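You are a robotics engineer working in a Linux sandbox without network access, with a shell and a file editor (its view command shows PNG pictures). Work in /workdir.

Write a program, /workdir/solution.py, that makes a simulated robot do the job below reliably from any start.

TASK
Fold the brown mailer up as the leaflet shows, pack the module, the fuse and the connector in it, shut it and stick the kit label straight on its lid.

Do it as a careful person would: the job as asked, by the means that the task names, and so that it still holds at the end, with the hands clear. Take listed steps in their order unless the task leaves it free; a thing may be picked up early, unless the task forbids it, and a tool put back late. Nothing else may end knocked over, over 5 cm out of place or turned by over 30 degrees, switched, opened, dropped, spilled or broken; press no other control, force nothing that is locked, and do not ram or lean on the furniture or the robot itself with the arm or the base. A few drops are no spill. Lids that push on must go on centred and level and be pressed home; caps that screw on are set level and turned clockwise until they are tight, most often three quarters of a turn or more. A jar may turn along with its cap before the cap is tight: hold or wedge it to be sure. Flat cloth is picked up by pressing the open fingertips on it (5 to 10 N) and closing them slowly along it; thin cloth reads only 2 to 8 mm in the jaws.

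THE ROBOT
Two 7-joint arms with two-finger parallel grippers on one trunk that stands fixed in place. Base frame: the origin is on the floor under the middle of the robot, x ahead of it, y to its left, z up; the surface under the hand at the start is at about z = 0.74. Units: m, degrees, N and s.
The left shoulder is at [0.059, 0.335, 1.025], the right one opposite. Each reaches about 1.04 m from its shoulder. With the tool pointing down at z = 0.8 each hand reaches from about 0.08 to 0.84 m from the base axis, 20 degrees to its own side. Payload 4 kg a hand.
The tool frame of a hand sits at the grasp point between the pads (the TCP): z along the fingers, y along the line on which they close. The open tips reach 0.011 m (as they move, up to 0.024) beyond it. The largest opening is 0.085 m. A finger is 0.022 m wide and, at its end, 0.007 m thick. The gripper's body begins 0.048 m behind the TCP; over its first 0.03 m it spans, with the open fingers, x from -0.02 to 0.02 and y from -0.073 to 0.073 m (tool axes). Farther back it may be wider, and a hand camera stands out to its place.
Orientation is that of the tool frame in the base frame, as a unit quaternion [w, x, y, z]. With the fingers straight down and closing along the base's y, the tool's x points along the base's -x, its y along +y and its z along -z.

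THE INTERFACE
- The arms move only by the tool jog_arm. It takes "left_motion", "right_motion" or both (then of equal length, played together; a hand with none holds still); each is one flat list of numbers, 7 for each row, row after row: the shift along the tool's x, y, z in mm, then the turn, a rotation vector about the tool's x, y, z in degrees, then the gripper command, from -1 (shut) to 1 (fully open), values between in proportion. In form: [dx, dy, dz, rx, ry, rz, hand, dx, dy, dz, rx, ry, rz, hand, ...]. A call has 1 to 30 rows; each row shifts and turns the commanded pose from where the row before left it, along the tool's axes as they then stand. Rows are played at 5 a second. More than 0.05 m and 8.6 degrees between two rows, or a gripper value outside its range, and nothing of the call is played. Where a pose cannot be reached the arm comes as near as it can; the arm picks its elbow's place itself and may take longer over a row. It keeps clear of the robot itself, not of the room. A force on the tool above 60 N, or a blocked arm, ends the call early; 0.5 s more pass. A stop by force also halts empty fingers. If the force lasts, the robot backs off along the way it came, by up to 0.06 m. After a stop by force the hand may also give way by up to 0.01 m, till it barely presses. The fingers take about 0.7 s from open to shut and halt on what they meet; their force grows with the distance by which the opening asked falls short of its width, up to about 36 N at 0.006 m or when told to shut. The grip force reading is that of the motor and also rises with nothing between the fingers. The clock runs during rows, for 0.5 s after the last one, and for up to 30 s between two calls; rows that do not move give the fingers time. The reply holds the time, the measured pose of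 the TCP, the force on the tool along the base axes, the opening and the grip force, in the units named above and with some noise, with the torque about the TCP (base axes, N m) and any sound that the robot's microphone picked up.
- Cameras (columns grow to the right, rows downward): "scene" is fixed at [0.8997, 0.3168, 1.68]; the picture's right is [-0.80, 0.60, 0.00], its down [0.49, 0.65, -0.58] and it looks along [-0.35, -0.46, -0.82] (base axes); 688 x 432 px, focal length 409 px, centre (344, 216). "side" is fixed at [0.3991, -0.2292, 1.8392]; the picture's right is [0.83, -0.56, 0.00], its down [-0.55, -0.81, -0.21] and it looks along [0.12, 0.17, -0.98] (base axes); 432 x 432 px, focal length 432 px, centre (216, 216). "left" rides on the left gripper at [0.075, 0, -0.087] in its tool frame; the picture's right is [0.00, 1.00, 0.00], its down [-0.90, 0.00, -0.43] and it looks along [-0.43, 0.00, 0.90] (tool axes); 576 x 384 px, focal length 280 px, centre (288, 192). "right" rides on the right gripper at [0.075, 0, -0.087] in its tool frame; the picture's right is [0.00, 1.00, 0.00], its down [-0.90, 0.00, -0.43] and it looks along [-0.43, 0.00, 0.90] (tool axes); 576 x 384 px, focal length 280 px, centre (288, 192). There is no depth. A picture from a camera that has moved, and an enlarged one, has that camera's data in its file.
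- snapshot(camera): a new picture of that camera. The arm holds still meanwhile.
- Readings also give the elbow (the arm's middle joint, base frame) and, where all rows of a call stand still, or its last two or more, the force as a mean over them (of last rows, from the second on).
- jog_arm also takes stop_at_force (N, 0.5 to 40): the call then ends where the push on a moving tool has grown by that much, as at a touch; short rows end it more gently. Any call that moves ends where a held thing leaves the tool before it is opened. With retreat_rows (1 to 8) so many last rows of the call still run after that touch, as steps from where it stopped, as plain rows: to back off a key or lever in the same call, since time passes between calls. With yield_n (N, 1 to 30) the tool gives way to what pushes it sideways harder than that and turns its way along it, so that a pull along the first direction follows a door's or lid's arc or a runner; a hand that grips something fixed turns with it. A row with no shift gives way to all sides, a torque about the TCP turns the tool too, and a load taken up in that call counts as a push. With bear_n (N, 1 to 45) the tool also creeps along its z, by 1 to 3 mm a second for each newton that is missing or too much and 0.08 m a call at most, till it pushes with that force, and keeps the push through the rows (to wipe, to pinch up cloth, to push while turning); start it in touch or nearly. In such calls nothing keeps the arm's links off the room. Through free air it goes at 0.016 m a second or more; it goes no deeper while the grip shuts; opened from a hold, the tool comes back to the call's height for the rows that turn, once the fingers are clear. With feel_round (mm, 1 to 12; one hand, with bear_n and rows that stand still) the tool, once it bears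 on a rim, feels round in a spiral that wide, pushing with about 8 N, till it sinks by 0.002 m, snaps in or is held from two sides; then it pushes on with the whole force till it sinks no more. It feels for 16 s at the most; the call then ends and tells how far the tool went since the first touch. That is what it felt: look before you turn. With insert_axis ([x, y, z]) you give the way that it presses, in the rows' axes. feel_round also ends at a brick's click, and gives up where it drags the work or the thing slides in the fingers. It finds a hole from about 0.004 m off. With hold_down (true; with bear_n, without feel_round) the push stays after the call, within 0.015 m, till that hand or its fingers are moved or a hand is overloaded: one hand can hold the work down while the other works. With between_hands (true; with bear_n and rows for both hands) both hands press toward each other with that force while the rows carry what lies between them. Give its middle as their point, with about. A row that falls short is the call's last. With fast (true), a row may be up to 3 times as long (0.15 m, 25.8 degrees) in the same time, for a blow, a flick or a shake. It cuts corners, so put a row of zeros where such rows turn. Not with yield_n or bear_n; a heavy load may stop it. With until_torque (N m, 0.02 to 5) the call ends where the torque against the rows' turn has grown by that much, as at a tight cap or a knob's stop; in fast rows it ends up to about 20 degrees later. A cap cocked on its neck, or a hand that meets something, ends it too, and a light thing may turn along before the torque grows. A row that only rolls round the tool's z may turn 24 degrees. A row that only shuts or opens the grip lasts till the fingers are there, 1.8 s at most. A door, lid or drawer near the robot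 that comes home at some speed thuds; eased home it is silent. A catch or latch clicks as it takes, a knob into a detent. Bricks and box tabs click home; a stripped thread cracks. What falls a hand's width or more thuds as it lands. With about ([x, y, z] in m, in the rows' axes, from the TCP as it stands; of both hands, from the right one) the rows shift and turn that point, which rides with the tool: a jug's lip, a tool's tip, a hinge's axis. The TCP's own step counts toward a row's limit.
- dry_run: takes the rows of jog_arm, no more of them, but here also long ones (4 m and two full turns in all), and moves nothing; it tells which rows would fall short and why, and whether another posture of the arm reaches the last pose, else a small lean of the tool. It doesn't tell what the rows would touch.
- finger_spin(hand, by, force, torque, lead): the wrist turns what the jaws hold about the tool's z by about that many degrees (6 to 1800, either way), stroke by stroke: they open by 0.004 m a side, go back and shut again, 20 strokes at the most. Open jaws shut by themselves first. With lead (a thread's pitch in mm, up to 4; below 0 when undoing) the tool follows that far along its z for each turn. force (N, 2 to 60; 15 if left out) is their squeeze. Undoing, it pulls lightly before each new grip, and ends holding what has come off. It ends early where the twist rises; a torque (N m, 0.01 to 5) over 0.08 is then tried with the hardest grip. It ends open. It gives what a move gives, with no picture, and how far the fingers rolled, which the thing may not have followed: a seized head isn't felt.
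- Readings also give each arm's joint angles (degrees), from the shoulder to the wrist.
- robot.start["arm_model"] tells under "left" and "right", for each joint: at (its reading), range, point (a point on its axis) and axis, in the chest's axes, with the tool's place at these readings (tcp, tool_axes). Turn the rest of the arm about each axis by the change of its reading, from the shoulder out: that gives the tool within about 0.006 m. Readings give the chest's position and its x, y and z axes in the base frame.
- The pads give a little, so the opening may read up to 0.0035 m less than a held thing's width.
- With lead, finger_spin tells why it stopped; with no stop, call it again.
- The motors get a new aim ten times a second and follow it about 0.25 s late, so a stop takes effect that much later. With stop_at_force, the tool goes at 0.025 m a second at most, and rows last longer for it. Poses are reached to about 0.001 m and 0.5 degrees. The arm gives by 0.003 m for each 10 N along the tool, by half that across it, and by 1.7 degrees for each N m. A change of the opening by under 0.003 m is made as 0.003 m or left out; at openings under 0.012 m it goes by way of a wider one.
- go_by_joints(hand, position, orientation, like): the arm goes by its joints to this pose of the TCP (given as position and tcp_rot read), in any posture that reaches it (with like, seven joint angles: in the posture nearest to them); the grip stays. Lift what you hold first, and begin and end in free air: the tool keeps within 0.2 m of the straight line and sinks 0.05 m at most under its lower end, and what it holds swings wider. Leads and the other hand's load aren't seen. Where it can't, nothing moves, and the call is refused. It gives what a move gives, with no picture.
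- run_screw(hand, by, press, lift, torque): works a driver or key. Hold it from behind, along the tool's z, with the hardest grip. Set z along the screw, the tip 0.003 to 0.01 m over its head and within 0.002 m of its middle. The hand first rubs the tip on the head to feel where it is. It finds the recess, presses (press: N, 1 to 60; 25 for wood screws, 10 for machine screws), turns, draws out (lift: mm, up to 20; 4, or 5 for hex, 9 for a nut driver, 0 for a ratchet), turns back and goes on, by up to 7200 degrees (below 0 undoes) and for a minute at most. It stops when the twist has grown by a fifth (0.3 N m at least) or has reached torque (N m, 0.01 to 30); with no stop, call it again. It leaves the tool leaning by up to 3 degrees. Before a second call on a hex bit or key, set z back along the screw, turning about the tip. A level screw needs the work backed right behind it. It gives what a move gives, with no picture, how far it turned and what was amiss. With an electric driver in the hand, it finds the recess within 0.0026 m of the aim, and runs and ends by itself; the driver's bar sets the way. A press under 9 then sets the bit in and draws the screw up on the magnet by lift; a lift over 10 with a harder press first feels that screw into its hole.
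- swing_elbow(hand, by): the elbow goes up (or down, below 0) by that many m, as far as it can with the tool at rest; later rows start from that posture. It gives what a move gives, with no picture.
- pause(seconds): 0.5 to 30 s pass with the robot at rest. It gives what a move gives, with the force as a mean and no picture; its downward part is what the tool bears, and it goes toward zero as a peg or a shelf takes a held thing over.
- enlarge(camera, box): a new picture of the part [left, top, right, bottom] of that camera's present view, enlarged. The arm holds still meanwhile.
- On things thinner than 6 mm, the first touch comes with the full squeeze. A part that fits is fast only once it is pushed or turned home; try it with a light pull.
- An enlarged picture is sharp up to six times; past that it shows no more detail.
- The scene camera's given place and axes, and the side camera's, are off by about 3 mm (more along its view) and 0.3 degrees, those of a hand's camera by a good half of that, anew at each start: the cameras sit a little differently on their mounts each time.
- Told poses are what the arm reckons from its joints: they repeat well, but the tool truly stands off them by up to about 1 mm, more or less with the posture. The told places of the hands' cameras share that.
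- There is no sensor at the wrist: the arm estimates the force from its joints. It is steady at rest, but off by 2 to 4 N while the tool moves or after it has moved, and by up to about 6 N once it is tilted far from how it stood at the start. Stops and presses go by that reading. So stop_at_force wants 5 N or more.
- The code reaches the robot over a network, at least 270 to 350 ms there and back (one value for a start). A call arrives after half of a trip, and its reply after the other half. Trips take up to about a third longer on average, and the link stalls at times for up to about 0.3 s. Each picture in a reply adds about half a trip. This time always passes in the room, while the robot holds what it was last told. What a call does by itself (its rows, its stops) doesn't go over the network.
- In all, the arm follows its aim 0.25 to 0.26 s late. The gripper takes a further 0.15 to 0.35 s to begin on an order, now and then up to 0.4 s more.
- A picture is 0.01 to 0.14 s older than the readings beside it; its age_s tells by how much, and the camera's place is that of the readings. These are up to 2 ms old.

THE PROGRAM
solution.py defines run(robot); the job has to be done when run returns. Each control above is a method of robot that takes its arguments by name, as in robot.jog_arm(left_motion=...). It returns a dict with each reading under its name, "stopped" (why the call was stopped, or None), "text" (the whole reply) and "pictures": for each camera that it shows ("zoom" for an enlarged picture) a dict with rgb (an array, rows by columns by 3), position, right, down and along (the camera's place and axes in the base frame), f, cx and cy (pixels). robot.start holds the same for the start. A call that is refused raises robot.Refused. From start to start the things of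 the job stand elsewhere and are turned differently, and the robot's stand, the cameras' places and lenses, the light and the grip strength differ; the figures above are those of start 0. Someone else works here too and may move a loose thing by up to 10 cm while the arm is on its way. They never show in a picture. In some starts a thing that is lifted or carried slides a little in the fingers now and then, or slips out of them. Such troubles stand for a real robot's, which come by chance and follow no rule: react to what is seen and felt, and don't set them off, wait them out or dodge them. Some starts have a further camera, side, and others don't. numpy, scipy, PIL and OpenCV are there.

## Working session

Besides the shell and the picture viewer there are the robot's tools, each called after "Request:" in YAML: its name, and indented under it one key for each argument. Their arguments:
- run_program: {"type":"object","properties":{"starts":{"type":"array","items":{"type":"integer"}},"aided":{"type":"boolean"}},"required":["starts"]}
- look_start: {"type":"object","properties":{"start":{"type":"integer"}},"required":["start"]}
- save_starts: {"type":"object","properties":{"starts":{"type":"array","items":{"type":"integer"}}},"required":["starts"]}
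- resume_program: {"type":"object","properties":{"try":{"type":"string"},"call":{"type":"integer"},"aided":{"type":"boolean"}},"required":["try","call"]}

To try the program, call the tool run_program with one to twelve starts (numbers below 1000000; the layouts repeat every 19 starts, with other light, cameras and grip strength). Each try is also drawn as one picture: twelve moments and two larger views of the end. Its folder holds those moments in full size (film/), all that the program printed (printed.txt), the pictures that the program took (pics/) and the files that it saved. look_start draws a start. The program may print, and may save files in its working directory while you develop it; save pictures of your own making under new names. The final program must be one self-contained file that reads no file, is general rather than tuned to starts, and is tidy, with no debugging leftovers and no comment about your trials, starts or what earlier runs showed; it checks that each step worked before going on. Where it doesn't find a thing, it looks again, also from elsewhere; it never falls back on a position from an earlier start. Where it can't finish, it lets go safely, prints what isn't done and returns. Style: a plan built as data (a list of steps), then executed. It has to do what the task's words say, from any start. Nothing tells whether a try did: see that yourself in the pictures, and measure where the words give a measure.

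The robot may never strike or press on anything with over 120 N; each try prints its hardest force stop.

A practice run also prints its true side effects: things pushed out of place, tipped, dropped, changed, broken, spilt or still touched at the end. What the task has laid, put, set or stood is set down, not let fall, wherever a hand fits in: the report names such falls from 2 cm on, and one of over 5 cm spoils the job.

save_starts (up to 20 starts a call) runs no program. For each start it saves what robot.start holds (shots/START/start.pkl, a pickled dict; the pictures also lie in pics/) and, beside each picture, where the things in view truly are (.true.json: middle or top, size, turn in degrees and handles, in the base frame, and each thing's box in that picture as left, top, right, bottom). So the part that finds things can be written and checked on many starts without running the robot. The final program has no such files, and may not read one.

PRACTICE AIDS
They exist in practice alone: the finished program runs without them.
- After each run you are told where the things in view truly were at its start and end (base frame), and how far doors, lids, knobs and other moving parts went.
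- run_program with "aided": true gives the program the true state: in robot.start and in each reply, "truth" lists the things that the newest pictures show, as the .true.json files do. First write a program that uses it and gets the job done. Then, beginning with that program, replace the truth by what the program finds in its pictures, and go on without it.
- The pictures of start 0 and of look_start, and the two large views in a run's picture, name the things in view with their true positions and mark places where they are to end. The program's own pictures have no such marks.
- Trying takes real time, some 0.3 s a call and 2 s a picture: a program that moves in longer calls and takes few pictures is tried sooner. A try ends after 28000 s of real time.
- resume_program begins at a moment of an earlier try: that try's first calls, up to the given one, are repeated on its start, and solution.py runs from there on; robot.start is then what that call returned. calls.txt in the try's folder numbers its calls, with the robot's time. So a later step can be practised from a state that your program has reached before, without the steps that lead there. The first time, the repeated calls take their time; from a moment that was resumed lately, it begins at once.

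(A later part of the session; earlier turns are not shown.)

View /workdir/tmp/g.png

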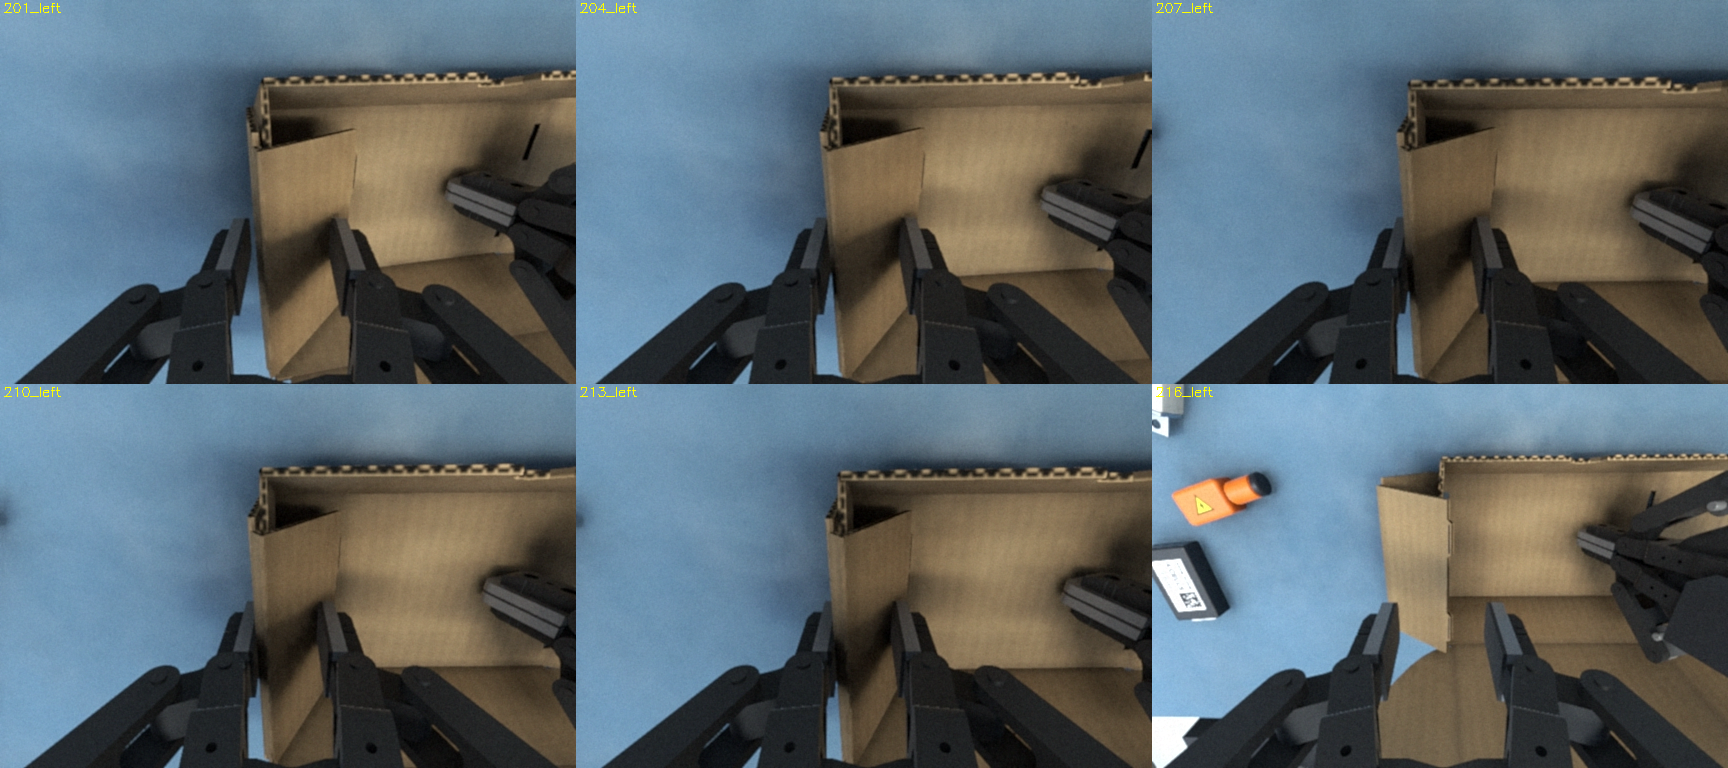

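```bash
cd /workdir; ls; cat dev/lib.py; cat dev/ops.py; cat dev/geom.py; cat solution.py
```

```text
dev
pics
runs
shots
solution.py
start0
tmp
import numpy as np, json, time
from scipy.spatial.transform import Rotation as Rot
np.set_printoptions(precision=4,suppress=True,linewidth=200)
def q2R(q): return Rot.from_quat([q[1],q[2],q[3],q[0]]).as_matrix()
def R2q(R):
    q=Rot.from_matrix(R).as_quat(); return [float(q[3]),float(q[0]),float(q[1]),float(q[2])]
def Rz(d): return Rot.from_euler('z',d,degrees=True).as_matrix()
def Rx(d): return Rot.from_euler('x',d,degrees=True).as_matrix()
def Ry(d): return Rot.from_euler('y',d,degrees=True).as_matrix()
def unit(v): v=np.asarray(v,float); return v/np.linalg.norm(v)
def frame(z,x):
    z=unit(z); x=np.asarray(x,float); x=unit(x-z*(x@z)); return np.c_[x,np.cross(z,x),z]
DOWN=np.diag([-1.,1,-1])
class Bot:
    def __init__(s,robot):
        s.r=robot; s.last=robot.start; s.truth={}
        if 'left_position' not in s.last: s.last=robot.pause(seconds=0.5)
        s.cmd={h:s.meas(h) for h in('left','right')}
        s.grip={h:float(np.clip(s.last[h+'_finger_gap']/0.085*2-1,-1,1)) for h in('left','right')}
        s.note(robot.start)
        import os,pickle
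        k=np.array(s.key().split('/')[-1].split('_'),float); F=os.listdir('/workdir/tmp/cmd')
        D=[np.abs((np.array(f.split('_'),float)-k)*([1000]*6+[0.3])).max() for f in F]
        if k[-1]>1:
            if min(D)<1.5: s.cmd,s.grip=pickle.load(open('/workdir/tmp/cmd/'+F[int(np.argmin(D))],'rb'))
            else: print('commanded poses NOT restored',min(D),k)
            for h in s.cmd:
                if np.linalg.norm(s.last[h+'_force'])<7 and np.linalg.norm(s.meas(h)[0]-s.cmd[h][0])>0.004: s.cmd[h]=s.meas(h)
        import pickle; st=pickle.load(open('/workdir/shots/0/start.pkl','rb'))
        s.arm={h:Arm(st,h) for h in('left','right')}
    def q(s,h): return np.radians(s.last[h+'_joint angles'])
    def jpath(s,h,p,R,g=None,q0=None):
        a=s.arm[h]; q0=s.q(h) if q0 is None else q0; q1=a.best(p,R)
        if q1 is None: raise RuntimeError(f'no posture {h} {p}')
        n=max(2,int(np.abs(q1-q0).max()/np.radians(7))+1)
        return [a.fk(q0+(q1-q0)*t)[:2]+(g,) for t in np.arange(1,n)/n]+[(p,R,g)]
    def travel(s,**T):
        r=s.go(**{h:s.jpath(h,*t) for h,t in T.items()},step=0.045,turn=8.4)
        return r
    def note(s,r):
        if 'left_position' in r: s.last=r
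        for t in r.get('truth',[]) or []: s.truth[t['name']]=t
        return r
    def meas(s,h): return np.array(s.last[h+'_position'],float),q2R(s.last[h+'_tcp_rot'])
    def rows(s,h,way,step=0.03,turn=7,n=None):
        p,R=s.cmd[h]; g=s.grip[h]; out=[]
        for w in way:
            p1=p if w[0] is None else np.asarray(w[0],float); R1=R if w[1] is None else w[1]
            g1=w[2] if len(w)>2 and w[2] is not None else g
            rv=Rot.from_matrix(R.T@R1).as_rotvec()
            k=max(1,int(np.ceil(np.linalg.norm(p1-p)/step)),int(np.ceil(np.degrees(np.linalg.norm(rv))/turn)))
            if len(w)>3: k=max(k,w[3])
            for i in range(1,k+1): out.append((p+(p1-p)*i/k,R@Rot.from_rotvec(rv*i/k).as_matrix(),g1))
            p,R,g=p1,R1,g1
        return out
    def flat(s,h,poses):
        p,R=s.cmd[h]; out=[]
        for p1,R1,g in poses:
            out+=list(R.T@(p1-p)*1000)+list(np.degrees(Rot.from_matrix(R.T@R1).as_rotvec()))+[g]
            p,R=p1,R1
        return [float(x) for x in out]
    def go(s,left=None,right=None,step=0.03,turn=7,**kw):
        P={h:s.rows(h,w,step,turn) for h,w in(('left',left),('right',right)) if w}
        n=max(len(v) for v in P.values())
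        for h in P: P[h]+= [P[h][-1]]*(n-len(P[h]))
        i=0
        while i<n:
            want=dict(s.cmd)
            r=s.note(s.r.jog_arm(**{h+'_motion':s.flat(h,P[h][i:i+30]) for h in P},**kw))
            for h in P:
                p,R,g=P[h][i:i+30][-1]; s.cmd[h]=(p,R); s.grip[h]=g
            short=[k for k in r if 'out of reach' in k]
            for k in short: print('SHORT',k,r[k]); s.cmd[k.split()[0]]=s.meas(k.split()[0])
            if 'bear_n' in kw:
                for h in P: s.cmd[h]=s.meas(h)
            if r['stopped']:
                for h in s.cmd: s.cmd[h]=s.meas(h)
                if 'as much as was asked' not in r['stopped']: print('STOP',r['stopped'][11:60])
                if 'left the tool' not in r['stopped']: break
                i+=int(r['stopped'].split('row ')[1].split()[0])-1
                for h in s.cmd:
                    if h not in P: P[h]=[want[h]+(s.grip[h],)]*n
                continue
            i+=30
        import pickle; pickle.dump((s.cmd,s.grip),open(s.key(),'wb'))
        return r
    def key(s): return '/workdir/tmp/cmd/'+'_'.join(str(x) for x in list(s.last['left_position'])+list(s.last['right_position'])+[s.last['time_s']])
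    def resync(s): s.cmd={h:s.meas(h) for h in s.cmd}
    def show(s,tag=''):
        r=s.last
        print(tag,'t',r['time_s'],*[f"| {h[0]} {np.array(r[h+'_position'])} err {np.round((s.meas(h)[0]-s.cmd[h][0])*1000,1)} F {np.array(r[h+'_force'])} gap {r[h+'_finger_gap']}" for h in('left','right')])
    def snap(s,c): return s.note(s.r.snapshot(camera=c))
    def zoom(s,c,box): return s.note(s.r.enlarge(camera=c,box=[int(b) for b in box]))
    def mailer(s):
        m=s.truth['brown mailer']; return np.array([m['centre'][0],m['centre'][1],0.74]),Rz(m['yaw'])
    def angles(s,r):
        print('   ',{t['name'][13:]:t['now'] for t in r.get('truth',[]) if 'now' in t},[(t['centre'],t['yaw'],t['tilt']) for t in r.get('truth',[]) if t['name']=='brown mailer'])
def proj(pic,P):
    d=np.asarray(P,float)-pic['position']; z=d@pic['along']
    return np.stack([pic['cx']+pic['f']*(d@pic['right'])/z,pic['cy']+pic['f']*(d@pic['down'])/z],-1)
def zoom_at(b,c,P,half):
    pic=b.r.start['pictures'][c] if c in b.r.start['pictures'] else b.pics[c]
    u,v=proj(pic,P); H,W=pic['rgb'].shape[:2]; k=half*pic['f']/((np.asarray(P)-pic['position'])@pic['along'])
    return b.zoom(c,[max(0,u-k*W/H),max(0,v-k),min(W,u+k*W/H),min(H,v+k)])
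def tip_pose(P,R,off=(0,0,0.024)): return (np.asarray(P)-R@np.asarray(off),R)
def loadpic(f):
    import cv2
    p={k:(np.array(v) if isinstance(v,list) else v) for k,v in json.load(open(f[:-4]+'.json')).items()}; p['rgb']=cv2.imread(f)[:,:,::-1].copy(); return p
def backproj(pic,uv,z):
    uv=np.asarray(uv,float); d=pic['along']+((uv[...,0:1]-pic['cx'])*pic['right']+(uv[...,1:2]-pic['cy'])*pic['down'])/pic['f']
    return pic['position']+d*((z-pic['position'][2])/d[...,2:3])
class Arm:
    def __init__(s,start,h):
        m=start['arm_model'][h]; C=np.array(start['chest axes']).T; c=np.array(start['chest position'])
        s.q0=np.radians(m['at']); s.lo,s.hi=np.radians(m['range']).T
        s.pt=np.array(m['point'])@C.T+c; s.ax=np.array([unit(a) for a in np.array(m['axis'])@C.T])
        s.p0=C@m['tcp']+c; u,_,v=np.linalg.svd(C@np.array(m['tool_axes']).T); s.R0=u@v
    def fk(s,q):
        R=np.eye(3); t=np.zeros(3); pts=[]; axs=[]
        Rs=Rot.from_rotvec(s.ax*(q-s.q0)[:,None]).as_matrix()
        for i in range(7):
            pts.append(R@s.pt[i]+t); axs.append(R@s.ax[i])
            t=R@(s.pt[i]-Rs[i]@s.pt[i])+t; R=R@Rs[i]
        return R@s.p0+t,R@s.R0,np.array(pts),np.array(axs)
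    def ik(s,p,R,q,n=60):
        q=np.array(q,float)
        for _ in range(n):
            p1,R1,pts,axs=s.fk(q)
            e=np.r_[p-p1,0.3*Rot.from_matrix(R@R1.T).as_rotvec()]
            if np.linalg.norm(e)<1e-4: return q
            J=np.r_[np.cross(axs,p1-pts).T,0.3*axs.T]
            d=J.T@np.linalg.solve(J@J.T+1e-4*np.eye(6),e)
            q=np.clip(q+d*min(1,0.4/np.abs(d).max()),s.lo,s.hi)
        return None

    def cost(s,q):
        m=np.minimum(q-s.lo,s.hi-q)
        return np.sum(np.maximum(0,np.radians(25)-m)**2)*20+0.15*q[2]**2+0.03*q[4]**2
    def best(s,p,R,all=False):
        out=[]; side=np.sign(s.pt[0][1]); az=np.arctan2(p[1]-s.pt[0][1],p[0]-s.pt[0][0])
        for j3 in (0,-0.6,0.6,-1.2,1.2):
            for j7 in (-2,0,2):
                q=s.ik(p,R,[-side*az+j3*0.6,0.6,j3,1.5,0,1.1,j7])
                if q is not None and q[1]>-0.3: out.append((s.cost(q),q))
        if not out: return None
        return min(out,key=lambda t:t[0])[1]

def tipz(h): return 24.1-(56.94-np.sqrt(57.15**2-(h-4.9)**2))
def sind(a): return np.sin(np.radians(a))
def cosd(a): return np.cos(np.radians(a))
class Work:
    """poses in the mailer frame, mm"""
    def __init__(s,b):
        if 'brown mailer' not in b.truth: b.snap('side')
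        if 'brown mailer' not in b.truth: b.snap('scene')
        s.b=b; s.O,s.M=b.mailer()
    def W(s,*p): return s.O+s.M@np.array(p if len(p)==3 else p[0],float)/1000
    def pose(s,p,R,gap=0,side=0,n=None,off=None):
        """tip edge of finger `side` (0: middle) at p; R in mailer frame"""
        if np.ndim(side): side=np.sign(R[:,1]@np.asarray(side,float))
        o=np.array([0,side*gap/2,tipz(gap/2)]) if off is None else np.array(off,float)
        t=(s.W(np.array(p,float)-R@o),s.M@R,min(1.0,gap/85*2-1))
        return t+(n,) if n else t
    def look(s,tag,c='side',h='right',thr=0.4):
        b=s.b; r=b.snap(c)
        sh=lambda n:''.join(x[0].upper() for x in n.split()[2:]).replace('LL','Lw').replace('RL','Rw')
        now={sh(t['name']):round(t['now']) for t in r['truth'] if 'now' in t}
        now.update({'at':(round(t['centre'][0]*1000),round(t['centre'][1]*1000),round(t['yaw']),t['tilt']) for t in r['truth'] if t['name']=='brown mailer'})
        old=s.__dict__.setdefault('old',{}); out=[]
        for h in('left','right'):
            F=np.round(s.M.T@b.last[h+'_force']).astype(int); e=np.round(s.M.T@(b.meas(h)[0]-b.cmd[h][0])*1000).astype(int)
            if h not in old or np.abs(old[h]-np.r_[F,e]).max()>=3: out.append(f"{h[0]}:F{F.tolist()}e{e.tolist()}"); old[h]=np.r_[F,e]
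        print(str(tag).replace(', ',','),*[x.replace(', ',',') for x in out+[f'{k}={v}' for k,v in now.items() if old.get(k,0)!=v]]); old.update(now)
        return r
    def sync(s): s.O,s.M=s.b.mailer()
def lean(up,cam):
    """tool frame from the direction tip->wrist and the camera's side"""
    return frame(-np.asarray(up,float),cam)
def angs(r,thr=0.4):
    return {t['name'][13:]:t['now'] for t in r['truth'] if 'now' in t and abs(t['now'])>thr}
def cage(b,goal,goal_yaw,clear=1.0,z=0.7,gap=0,tilt=0,diag=None,per=3,parts=1):
    import kin
    O,M=b.mailer(); y0=b.truth['brown mailer']['yaw']; d=(goal_yaw-y0+180)%360-180
    n=max(4,int(abs(d)/per)); T=np.linspace(0,1,n+1)
    path=[(O+(np.r_[goal,0.74]-O)*t,Rz(y0+d*t)) for t in T]
    Om,Mm=path[n//2]
    sg=diag or max((1,-1),key=lambda s:abs((Mm@[145,s*68,0])[1]))
    def pose(O,M,sx,cam,c,z): 
        R=M@lean([sx*sind(tilt),0,cosd(tilt)],[0,cam,0]); out=R[:,1]*np.sign(R[:,1]@M[:,0]*sx)
        x=139+c+(6.3 if gap==0 else 0)
        return (O+(M@np.array([sx*x,sx*sg*(57.5+11+c),z+4.5*sind(tilt)])-out*gap/2-R[:,2]*tipz(gap/2))/1000,R,gap/42.5-1)
    sl=1 if (Mm@[145,sg*68,0])[1]>0 else -1; S={'left':sl,'right':-sl}; C={}
    for h in S:
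        o=[]
        for cam in(1,-1):
            m,j=kin.margin(h,[pose(O,M,S[h],cam,1,1)[:2] for O,M in path[::3]]); o.append((round(max(abs(j[0]),abs(j[1]))),cam,round(m)))
        C[h]=min(o)[1]; print(h,S[h],min(o),end=' ')
    print()
    for h in S: b.travel(**{h:pose(O,M,S[h],C[h],6,90)})
    b.go(**{h:[pose(O,M,S[h],C[h],6,10),pose(O,M,S[h],C[h],6,z)+(3,),pose(O,M,S[h],C[h],clear,z)+(3,)] for h in S})
    def rep(): print('   ',*[(np.round((b.meas(h)[0]-b.cmd[h][0])*1000,1).tolist(),b.last[h+'_force']) for h in S])
    rep()
    for seg in np.array_split(np.arange(1,n+1),parts):
        b.go(**{h:[pose(*path[i],S[h],C[h],clear,z) for i in seg] for h in S}); rep()
    O,M=path[-1]
    b.go(**{h:[pose(O,M,S[h],C[h],6,z+1),pose(O,M,S[h],C[h],6,150)] for h in S})
    b.snap('side'); t=b.truth['brown mailer']; print('=>',t['centre'],t['yaw'],'goal',goal,goal_yaw)
def zoom_tool(b,h,pt,half=14):
    d=np.array(pt,float)-[75,0,-87]; z=d@[-0.43,0,0.903]; u=288+280*d[1]/z; v=192+280*(d@[-0.903,0,-0.43])/z; k=280*half/z
    return b.zoom(h,[max(0,u-1.5*k),max(0,v-k),min(576,u+1.5*k),min(384,v+k)])
from lib import *
TH=[0,14,30,49,69,89,126,180]; SP=[0,14,20,27,34,39,45,50]
def lid_chain(th):
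    """the flap's end and the lid's slope when the back wall is raised by that end"""
    s=np.interp(th,TH,SP); l=np.interp(0.8*s,SP,TH); f=0.27*s
    a=np.array([th,th+l,th+l+f]); L=np.array([58,109.7,50.1])
    return np.array([56.5+L@cosd(a),1.5+L@sind(a)]),a
def wall_push(P,sy,th,r,lam,x=0,n=None):
    """shut fingers, camera outward, the upper tip corner on the wall's outer face"""
    up=np.array([0,sy*sind(lam),cosd(lam)]); R=lean(up,[0,sy,0])
    v=np.array([0,sy*cosd(th),sind(th)]); m=np.array([0,sy*sind(th),-cosd(th)])
    return P(np.array([x,sy*56.5,1.5])+r*v+5.5*m,R,0,off=[-7,0,20.1],n=n)
def lid_point(th,r):
    """(y, z) of the point r along back wall, lid and flap, and the slopes, with the load at r"""
    s=np.interp(th,TH,SP); l=np.interp(0.8*s*max(0,r-58)/r,SP,TH); f=0.9*s*max(0,r-167.7)/r
    a=np.array([th,th+l,th+l+f]); L=np.clip(r-np.array([0,58,167.7]),0,[58,109.7,51])
    return np.array([56.5+L@cosd(a),1.5+L@sind(a)]),a
def kick_back(b,w,top=33,sx=-1,stops=()):
    P=w.pose
    G=lambda x,y,z,t=5,n=None:P([sx*x,y,z],lean([sx*sind(t),0,cosd(t)],[0,1,0]),50,[sx,0,0],n)
    b.travel(right=G(83,238,120))
    b.go(right=[G(83,238,10),G(81,238,-0.5,n=3),G(74.7-5,238,-0.5,n=3)])
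    def kick(th):
        (y,z),a=lid_point(th,181.5)
        return G(74.7-5-9*th/top,y,z-np.interp(th,[0,1,20],[2,1.5,3]),np.interp(th,[0,12],[5,15]))
    a0=0
    for a1 in tuple(stops)+(top,):
        b.go(right=[kick(a) for a in np.arange(a0,a1+.1,2)[1:]]); w.look(a1); a0=a1
    b.go(right=[kick(a) for a in np.linspace(top,22,8)[1:]]+[G(80,220,80,10,3),G(90,220,150)]); return angs(w.look('free'))
def raise_back(b,w,rest=14,l0=0,top=135,stops=()):
    P=w.pose
    def edge(th,e,lam,drop=0):
        s=np.interp(th,TH,SP); l=l0+0.62*min(th-rest,s); f=0.2*min(th-rest,s)
        a=np.array([th,th+l,th+l+f]); L=np.array([58,109.7,50.1]); y,z=56.5+L@cosd(a)+1.5*sind(a[2]),1.5+L@sind(a)-1.5*cosd(a[2])
        return P([0,y+drop,z],lean([0,sind(lam),cosd(lam)],[0,1,0]),0,off=[-11,0,24.1-e])
    b.go(right=[(lambda p:(p[0]+[0,0,0.1],)+p[1:])(edge(rest,30,20,15)),edge(rest,30,20,15),edge(rest,30,20,3)]); w.look('under')
    b.go(right=[edge(*t) for t in((rest+2,29,24),(rest+5,27,34),(rest+8,25,44),(rest+11,23,52),(rest+14,21,60),(max(rest+16,38),19,62),(max(rest+18,42),17,62))]); w.look('up')
    def tip(th,r,lam):
        (y,z),a=lid_point(th,r); ph=a[0] if r<=58 else a[1] if r<167.7 else a[2]
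        return P([0,y+5.5*sind(ph),z-5.5*cosd(ph)],lean([0,sind(lam),cosd(lam)],[0,1,0]),0,off=[-7,0,20.1])
    for t in((45,195,62),(47,160,60),(52,120,56),(58,85,50),(70,60,45),(80,48,42),(100,48,42),(120,48,50),(top,48,55)):
        if t[0]>100: seq=[tip(a,48,t[2]) for a in np.linspace(last,t[0],4)[1:]]
        else: seq=[tip(*t)]
        b.go(right=seq,step=0.012); w.look(t); last=t[0]
    b.snap('scene')
    b.go(right=[tip(a,48,45) for a in np.linspace(top,70,8)[1:]]); w.look('free')
Z=np.array([0,0,1.]); X=np.array([1,0,0.]); Y=np.array([0,1,0.])
def tilt(d,a,cam): return lean(d*sind(a)+Z*cosd(a),cam)
def up(t,dz): return (t[0]+[0,0,dz/1000],)+tuple(t[1:3])
def hold(b,w,h,tip,d,a,cam,force=40,high=260):
    R=tilt(d,a,cam); low=3+ (4.5*sind(a) if abs(cam@d)<0.5 else 9*sind(a))
    G=lambda z,n=None:w.pose([tip[0],tip[1],z],R,n=n)
    b.travel(**{h:G(high)}); b.go(**{h:[G(low+12),G(low+2,3),G(low-10,4)]}); press(b,h,force); w.look('hold')
def press(b,h,force):
    f=b.last[h+'_force'][2]; e=(b.meas(h)[0]-b.cmd[h][0])[2]*1000
    b.go(**{h:[up(b.cmd[h]+(None,),-np.clip(e*(force/max(f,5)-1),-10,16))+(4,)]})
def chain(r0,L,ang):
    a=np.cumsum(ang); return r0+np.dot(L,cosd(a)),1.5+np.dot(L,sind(a)),a[-1]
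def lift_end(b,w,h,d,lat,r0,L,share,top,pre,cam,gap=50,stops=(),wait=3,high=260):
    def G(r,z,t=5,n=None): return w.pose(d*r+lat+Z*z,tilt(d,t,cam),gap,d,n)
    e=r0+sum(L)
    b.travel(**{h:G(e+8,high)})
    b.go(**{h:[G(e+8,10),G(e+5,-0.7,n=3),G(e-pre[0],-0.7,n=3)]}); w.look('edge')
    def at(th):
        r,z,a=chain(r0,L,np.array(share)*th); k=th/top
        return G(r+1.5*sind(a)-np.interp(k,np.linspace(0,1,len(pre)),pre),z-1.5*cosd(a)-0.7-p*sind(a)*0.7,5+5*k)
    a0=0
    for a1 in tuple(stops)+(top,):
        b.go(**{h:[at(a) for a in np.linspace(a0,a1,max(3,int((a1-a0)/top*14)))[1:]]}); w.look(a1); a0=a1
    b.r.pause(seconds=wait)
    r,z,a=chain(r0,L,np.array(share)*top*0.6)
    b.go(**{h:[at(a) for a in np.linspace(top,top*0.7,4)[1:]]+[G(r+15,z-4,15),G(r+30,z+60,15)]}); return angs(w.look('free'))
def stick(w,d,lat,r,z,ph,lam,n=None):
    """upper tip corner touches the outer face of a panel of slope ph at (r,z)"""
    return w.pose(d*(r+5.5*sind(ph))+lat+Z*(z-5.5*cosd(ph)),tilt(d,lam,d),0,off=[-7,0,20.1],n=n)
def fork(b,w,h,d,lat,r0,L,lift,pre,keys,cam,gap=50,high=260,wait=(3,3),stops=(),lean0=38,lat2=None):
    """lift: hinge angles at the top of the friction lift; keys: (angles, depth, lean)"""
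    lat=[lat]
    def G(r,z,t=7,n=None): return w.pose(d*r+lat[0]+Z*z,tilt(d,t,cam),gap,d,n)
    e=r0+sum(L); lift=np.array(lift,float)
    b.travel(**{h:G(e+8,high)})
    b.go(**{h:[G(e+8,10),G(e+5,-1,n=3),G(e-pre[0],-1,n=4)]}); w.look('edge')
    def at(k,p=None):
        r,z,a=chain(r0,L,lift*k); p=np.interp(k,np.linspace(0,1,len(pre)),pre) if p is None else p
        return G(r+1.5*sind(a)-p*cosd(a),z-1.5*cosd(a)-1-0.4*max(p,0)*sind(a))
    for k0,k1 in zip((0,)+stops,stops+(1,)):
        b.go(**{h:[at(k) for k in np.linspace(k0,k1,max(3,int(15*(k1-k0))))[1:]]}); a=angs(w.look(f'lifted {k1}'))
    b.r.pause(seconds=wait[0])
    b.go(**{h:[at(0.8,pre[-1]*0.7),at(0.6,0),at(0.45,-6),G(e+8,4.5,lean0)]}); w.look('free')
    if lat2 is not None: lat[0]=lat2; b.go(**{h:[G(e+8,4.5,lean0)]})
    def on(ang,dep,lam):
        r,z,a=chain(r0,L,ang)
        r,z=r+1.5*sind(a),z-1.5*cosd(a); el=max(a,90-lam)
        return G(r-dep*cosd(el),max(4.5,z-dep*sind(el)),lam)
    K=[np.r_[k[0],k[1],k[2]] for k in keys]
    b.go(**{h:[on(K[0][:-2],*K[0][-2:])+(3,)]}); w.look('under')
    def seg(k0,k1):
        n=max(2,int(np.abs(k1-k0).max()/4)); return [on(k[:-2],*k[-2:]) for k in np.linspace(k0,k1,n+1)[1:]]
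    for k0,k1 in zip(K,K[1:]):
        b.go(**{h:seg(k0,k1)}); w.look(k1.tolist())
    b.r.pause(seconds=wait[1])
    return K,seg,G
def overfold(b,w,h,d,lat,r0,a0,top,r=48,lams=(42,55),wait=6,high=260):
    S=lambda a,out=0:stick(w,d,lat,r0+r*cosd(a)+out,1.5+r*sind(a),a,np.interp(a,[100,140],lams))
    return S
def shift(b,w,h,goal,yaw,wall=81,cam=-X):
    v=np.array([0,-cosd(wall),sind(wall)]); R=lean(v,cam); p=np.array([0,-56.5,1.5])+32*v
    G=lambda dz,gap,n=None:w.pose(p+Z*dz,R,gap,n=n)
    b.travel(**{h:G(230,30)}); b.go(**{h:[G(40,30),G(0,30),G(0,30,1),G(0,0,6)]}); w.look('pinched'); print(b.last[h+'_finger_gap'])
    O,M=w.O,w.M; y0=np.degrees(np.arctan2(M[1,0],M[0,0])); d=(yaw-y0+180)%360-180; way=[]
    for t in np.linspace(0,1,max(5,int(abs(d)/5)))[1:]:
        w.O,w.M=O+(np.r_[goal,0.74]-O)*t,Rz(y0+d*t); way.append(G(0.5,0))
    b.go(**{h:way}); b.go(**{h:[G(0,30,5),G(230,30)]}); w.look('shifted'); w.sync()
def tip_on(w,P,nu,R,n=None):
    """shut fingers touch point P of a face; nu points from the fingers into the face"""
    x,y,z=nu@R; hh=7*abs(x)+6.3*abs(y)+4*np.hypot(x,z)
    return w.pose(P-nu*hh,R,0,off=[0,0,20.1],n=n)
def ear(b,w,h,sx,sy,wall=81,top=155,a=38,r=30,first=True,wait=6):
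    from kin import ear_frame
    R=tilt(sx*X,45,-Y)
    def at(e,out=0):
        H,u,v,m=ear_frame(sx,sy,wall,e); return tip_on(w,H+a*u+r*v-(1.5+out)*m,m,R)
    H,u,v,m=ear_frame(sx,sy,wall,0); o=lambda t,dx,dz=0:(t[0]+w.M@np.array([sx*dx,0,dz])/1000,)+t[1:]
    if first: b.travel(**{h:o(at(0,8),60,220)})
    b.go(**{h:[o(at(0,8),50,10),at(0,8)]})
    for e0,e1 in((0,45),(45,100),(100,top)):
        b.go(**{h:[at(e) for e in np.linspace(e0,e1,7)]}); w.look(f'ear {e1}')
    b.r.pause(seconds=wait)
    b.go(**{h:[at(e) for e in np.linspace(top,85,7)]+[o(at(85),60,10)]}); w.look('free')
def straddle(w,d,lat,cam):
    def S(ang,r,lam,gap=None,out=0,n=None):
        x,z,a=chain(90.8,[58.1,6.8,r],ang); x,z=x+(1.5+out)*sind(a),z-(1.5+out)*cosd(a)
        if gap is None: gap=(92.8-x)/cosd(lam)
        return w.pose(d*x+lat+Z*z,tilt(d,lam,cam),gap,-d,n)
    return S
import numpy as np
HALF=[(0,-103),(7,-105.5),(10.8,-113.6),(87.3,-113.6),(87.3,-111.5),(114,-110),(139,-96),(139,-62.5),(135,-59.3),(87.3,-59.3),(90,-57),(148.5,-57.5),(148.5,-53.7),(210.5,-50.5),(210.5,-40),(213.5,-39),(213.5,-20),(210.5,-19),(210.5,19),(213.5,20),(213.5,39),(210.5,40),(210.5,50.5),(148.5,53.7),(148.5,57.5),(90,57),(87.3,59.3),(135,59.3),(139,62.5),(139,96),(114,110),(87.3,111.5),(87.3,114.3),(79.5,114.3),(79.5,116.5),(87,118),(97,123.5),(106,132),(116,144),(127.5,163),(127.5,200),(79.5,216),(79.5,223),(74.7,223),(74.7,252),(72.5,262),(68,268),(62,272.5),(52,274.3),(0,274.3)]
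OUT=np.array(HALF+[(-x,y) for x,y in HALF[::-1][1:-1]],float)
import sys; sys.path.insert(0,'/workdir/dev')
from ops import *
def run(robot):
    b=Bot(robot)
    w=Work(b); P=w.pose
    S=straddle(w,X,-3*Y,-Y)
    b.go(left=[S((52,2,46),42,45,70,50),S((52,2,46),42,45,70,10)]); w.look('before')
    b.go(left=[S((a,10,50),42,45,70) for a in(50,55,60,65,70,75,80,85,90)]); w.look('up')
    K=np.array([(90,10,50,42,45),(90,14,80,42,32),(90,20,95,40,20),(90,35,95,38,10),(90,50,95,36,4),(90,65,95,35,0),(90,80,90,34,0)],float)
    for k0,k1 in zip(K,K[1:]):
        b.go(left=[S(k[:3],k[3],k[4],n=2) for k in np.linspace(k0,k1,4)[1:]]); w.look(k1.tolist()); print(b.last['left_finger_gap'],b.last['left_finger_force'],[v for k,v in b.last.items() if 'sound' in k or 'heard' in k]); b.snap('left')
    b.go(left=[S((90,90,90),34,0,9,n=6)]); w.look('pinch'); print(b.last['text'][-600:]); b.snap('left')
    b.go(left=[P([87,-3,30],tilt(X,0,-Y),40,n=5),P([87,-3,130],tilt(X,0,-Y),40)]); w.look('free'); b.snap('left')
```

```bash
cd /workdir; ls runs | tail -30; ls runs/042_start12 runs/042_start12/pics runs/042_start12/film; ls tmp; cat dev/kin.py; cat runs/042_start12/printed.txt
```

```text
013_start4
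014_start4
015_start2
016_start2
017_start3
018_start12
019_start12
020_start12
021_start12
022_start12
023_start12
024_start12
025_start12
026_start12
027_start12
028_start12
029_start12
030_start12
031_start12
032_start12
033_start12
034_start12
035_start12
036_start12
037_start12
038_start12
039_start12
040_start12
041_start12
042_start12
runs/042_start12:
calls.txt
film
film.png
pics
printed.txt
solution.py

runs/042_start12/film:
00_270s.png
01_285s.png
02_285s.png
03_301s.png
04_301s.png
05_318s.png
06_318s.png
07_334s.png
08_334s.png
09_352s.png
10_352s.png
11_352s.png

runs/042_start12/pics:
189_side.json
189_side.png
191_side.json
191_side.png
193_side.json
193_side.png
194_left.json
194_left.png
196_side.json
196_side.png
197_left.json
197_left.png
200_side.json
200_side.png
201_left.json
201_left.png
203_side.json
203_side.png
204_left.json
204_left.png
206_side.json
206_side.png
207_left.json
207_left.png
209_side.json
209_side.png
210_left.json
210_left.png
212_side.json
212_side.png
213_left.json
213_left.png
215_side.json
215_side.png
216_left.json
216_left.png
cmd
g.png
g2.png
grid.py
hand.py
lay.png
layouts.py
reach.py
sc0.png
sc12.png
sc18.png
sc6.png
scan.py
import numpy as np, pickle
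from lib import *
st=pickle.load(open('/workdir/shots/0/start.pkl','rb'))
ARM={h:Arm(st,h) for h in('left','right')}
def postures(h,p,R,sw=np.radians(np.arange(-90,91,5))):
    """closed form: joint angles for each elbow swivel (0: elbow up)"""
    a=ARM[h]; S=a.pt[1]; 
    if not hasattr(a,'L'):
        a.L=(np.linalg.norm(a.pt[3]-a.pt[1]),np.linalg.norm(a.pt[5]-a.pt[3]),np.linalg.norm(a.p0-a.pt[5]))
    L1,L2,L3=a.L; z=R[:,2]; W=p-L3*z; d=W-S; D=np.linalg.norm(d); d=d/D
    if D>L1+L2-1e-3: return None
    c=(L1**2-L2**2+D*D)/(2*D); hh=np.sqrt(max(L1**2-c*c,1e-9))
    e1=unit(np.array([0,0,1.])-d*d[2]); e2=np.cross(d,e1)
    E=S+c*d+hh*(np.cos(sw)[:,None]*e1+np.sin(sw)[:,None]*e2)
    u=(E-S)/L1; f=(W-E)/L2
    nrm=lambda v:v/np.linalg.norm(v,axis=-1,keepdims=True)
    a2=nrm(np.cross([0,0,1.],u)); a4=nrm(np.cross(u,f)); a6=nrm(np.cross(f,z))
    ang=lambda x,y,ax:np.degrees(np.arctan2((np.cross(x,y)*ax).sum(-1),(x*y).sum(-1)))
    q=np.c_[-np.degrees(np.arctan2(u[:,1],u[:,0])),np.degrees(np.arccos(u[:,2])),-ang(a2,a4,u),np.degrees(np.arccos((u*f).sum(1))),-ang(a4,a6,f),np.degrees(np.arccos(f@z)),ang(a6,-R[:,1]+0*a6,z)]
    return q,E
if __name__=='__main__':
    for h in('left','right'):
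        p=np.array(st[h+'_position']);R=q2R(st[h+'_tcp_rot']); q,E=postures(h,p,R,np.radians(np.arange(-90,91,.5)))
        i=np.argmin(np.linalg.norm(E-st[h+'_elbow'],axis=1)); print(h,i/2-90,q[i],st[h+'_joint angles'],ARM[h].L,np.round(ARM[h].ax,2))
def ear_frame(sx,sy,w,e):
    v=np.array([0,sy*cosd(w),sind(w)]); n=np.array([0,-sy*sind(w),cosd(w)]); X=np.array([sx,0,0.])
    return np.array([sx*87.4,sy*56.5,1.5]),X*cosd(e)+n*sind(e),v,-X*sind(e)+n*cosd(e)
def ear_grip(sx,sy,w,e,s=45,cam=1,a=22,r=25):
    H,u,v,m=ear_frame(sx,sy,w,e)
    return H+a*u+r*v, lean(cosd(s)*u+sind(s)*v,cam*(sind(s)*u-cosd(s)*v))
def margin(h,poses,lim=(-45,45)):
    """best worst-case joint margin with the swivel free within lim (outward +), and j7 track"""
    sg=-1 if h=='left' else 1; sw=sg*np.radians(np.arange(lim[0],lim[1]+1,5)+20); out=[]; j7=[]
    for p,R in poses:
        r=postures(h,p,R,sw)
        if r is None: return -99,None
        q,E=r; m=np.minimum(np.minimum(145-q[:,3],q[:,3]-15),np.minimum(117-q[:,5],175-np.abs(q[:,4])))
        i=np.argmax(np.minimum(m,25)-0.05*np.abs(np.degrees(sw)-sg*20)); out.append(m[i]); j7.append(q[i,6])
    j7=np.degrees(np.unwrap(np.radians(j7)))
    return min(out),(j7.min(),j7.max())
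before l:F[2,0,2]e[1,-1,-2] r:F[-4,2,36]e[1,-3,19] RIW=46 RWT=2 FW=74 BW=74 ROW=52 LFE=-1 LBE=-1 RFE=89 RBE=88 at=(433,41,91,0)
up RWT=4 RIW=58 ROW=90 RFE=90 RBE=90 RwW=1
[90.0,14.0,80.0,42.0,32.0] RWT=10 RIW=86 RFE=89 RBE=89
0.0536 0.8 []
[90.0,20.0,95.0,40.0,20.0] RIW=107 ROW=88
0.0425 1.0 []
[90.0,35.0,95.0,38.0,10.0] l:F[-2,1,3]e[0,-1,1] RWT=7 RIW=125 ROW=90 RFE=90 RBE=90 BW=75
0.0374 2.8 []
[90.0,50.0,95.0,36.0,4.0] l:F[-4,1,6]e[-2,0,1] RWT=15 RIW=122
0.0318 6.9 []
[90.0,65.0,95.0,35.0,0.0] l:F[-7,3,10]e[-4,0,3] RWT=25 RIW=119 RFE=89 FW=75 BW=76 at=(433,42,91,0)
0.0292 19.7 []
[90.0,80.0,90.0,34.0,0.0] l:F[-7,3,13]e[-5,0,5] RWT=30 RIW=117 RBE=89 FW=76
0.0266 18.7 []
pinch l:F[-10,2,12]e[-6,-1,5] RWT=36 RIW=116 FW=77 BW=77
r_force: 19.2
left_joint angles: [19.3, 37.4, -13.5, 108.9, 13.8, 34.7, -42.0]
left_elbow: [0.302, 0.2511, 1.36]
right_position: [0.439, -0.0015, 0.7683]
right_tcp_rot: [-0.129, 0.696, -0.695, -0.121]
right_force: [-1.3, -3.7, 35.1]
right_moment: [0.44, 0.21, -0.08]
right_finger_gap: 0.0
right_finger_force: 12.6
right_joint angles: [49.0, 45.1, 27.8, 109.4, -69.1, 39.5, -60.8]
right_elbow: [0.2621, -0.108, 1.32]
left joints allow a turn about the tool's z of: [270.0, -210.0]
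chest position: [-0.0005, -0.0003, 1.0246]
chest axes: [[1.0, 0.0, 0.0008], [0.0, 1.0, 0.0003], [-0.0008, -0.0003, 1.0]]
free l:F[0,0,0]e[2,-1,-1] BW=78 RIW=71 RWT=18 RFE=87
```

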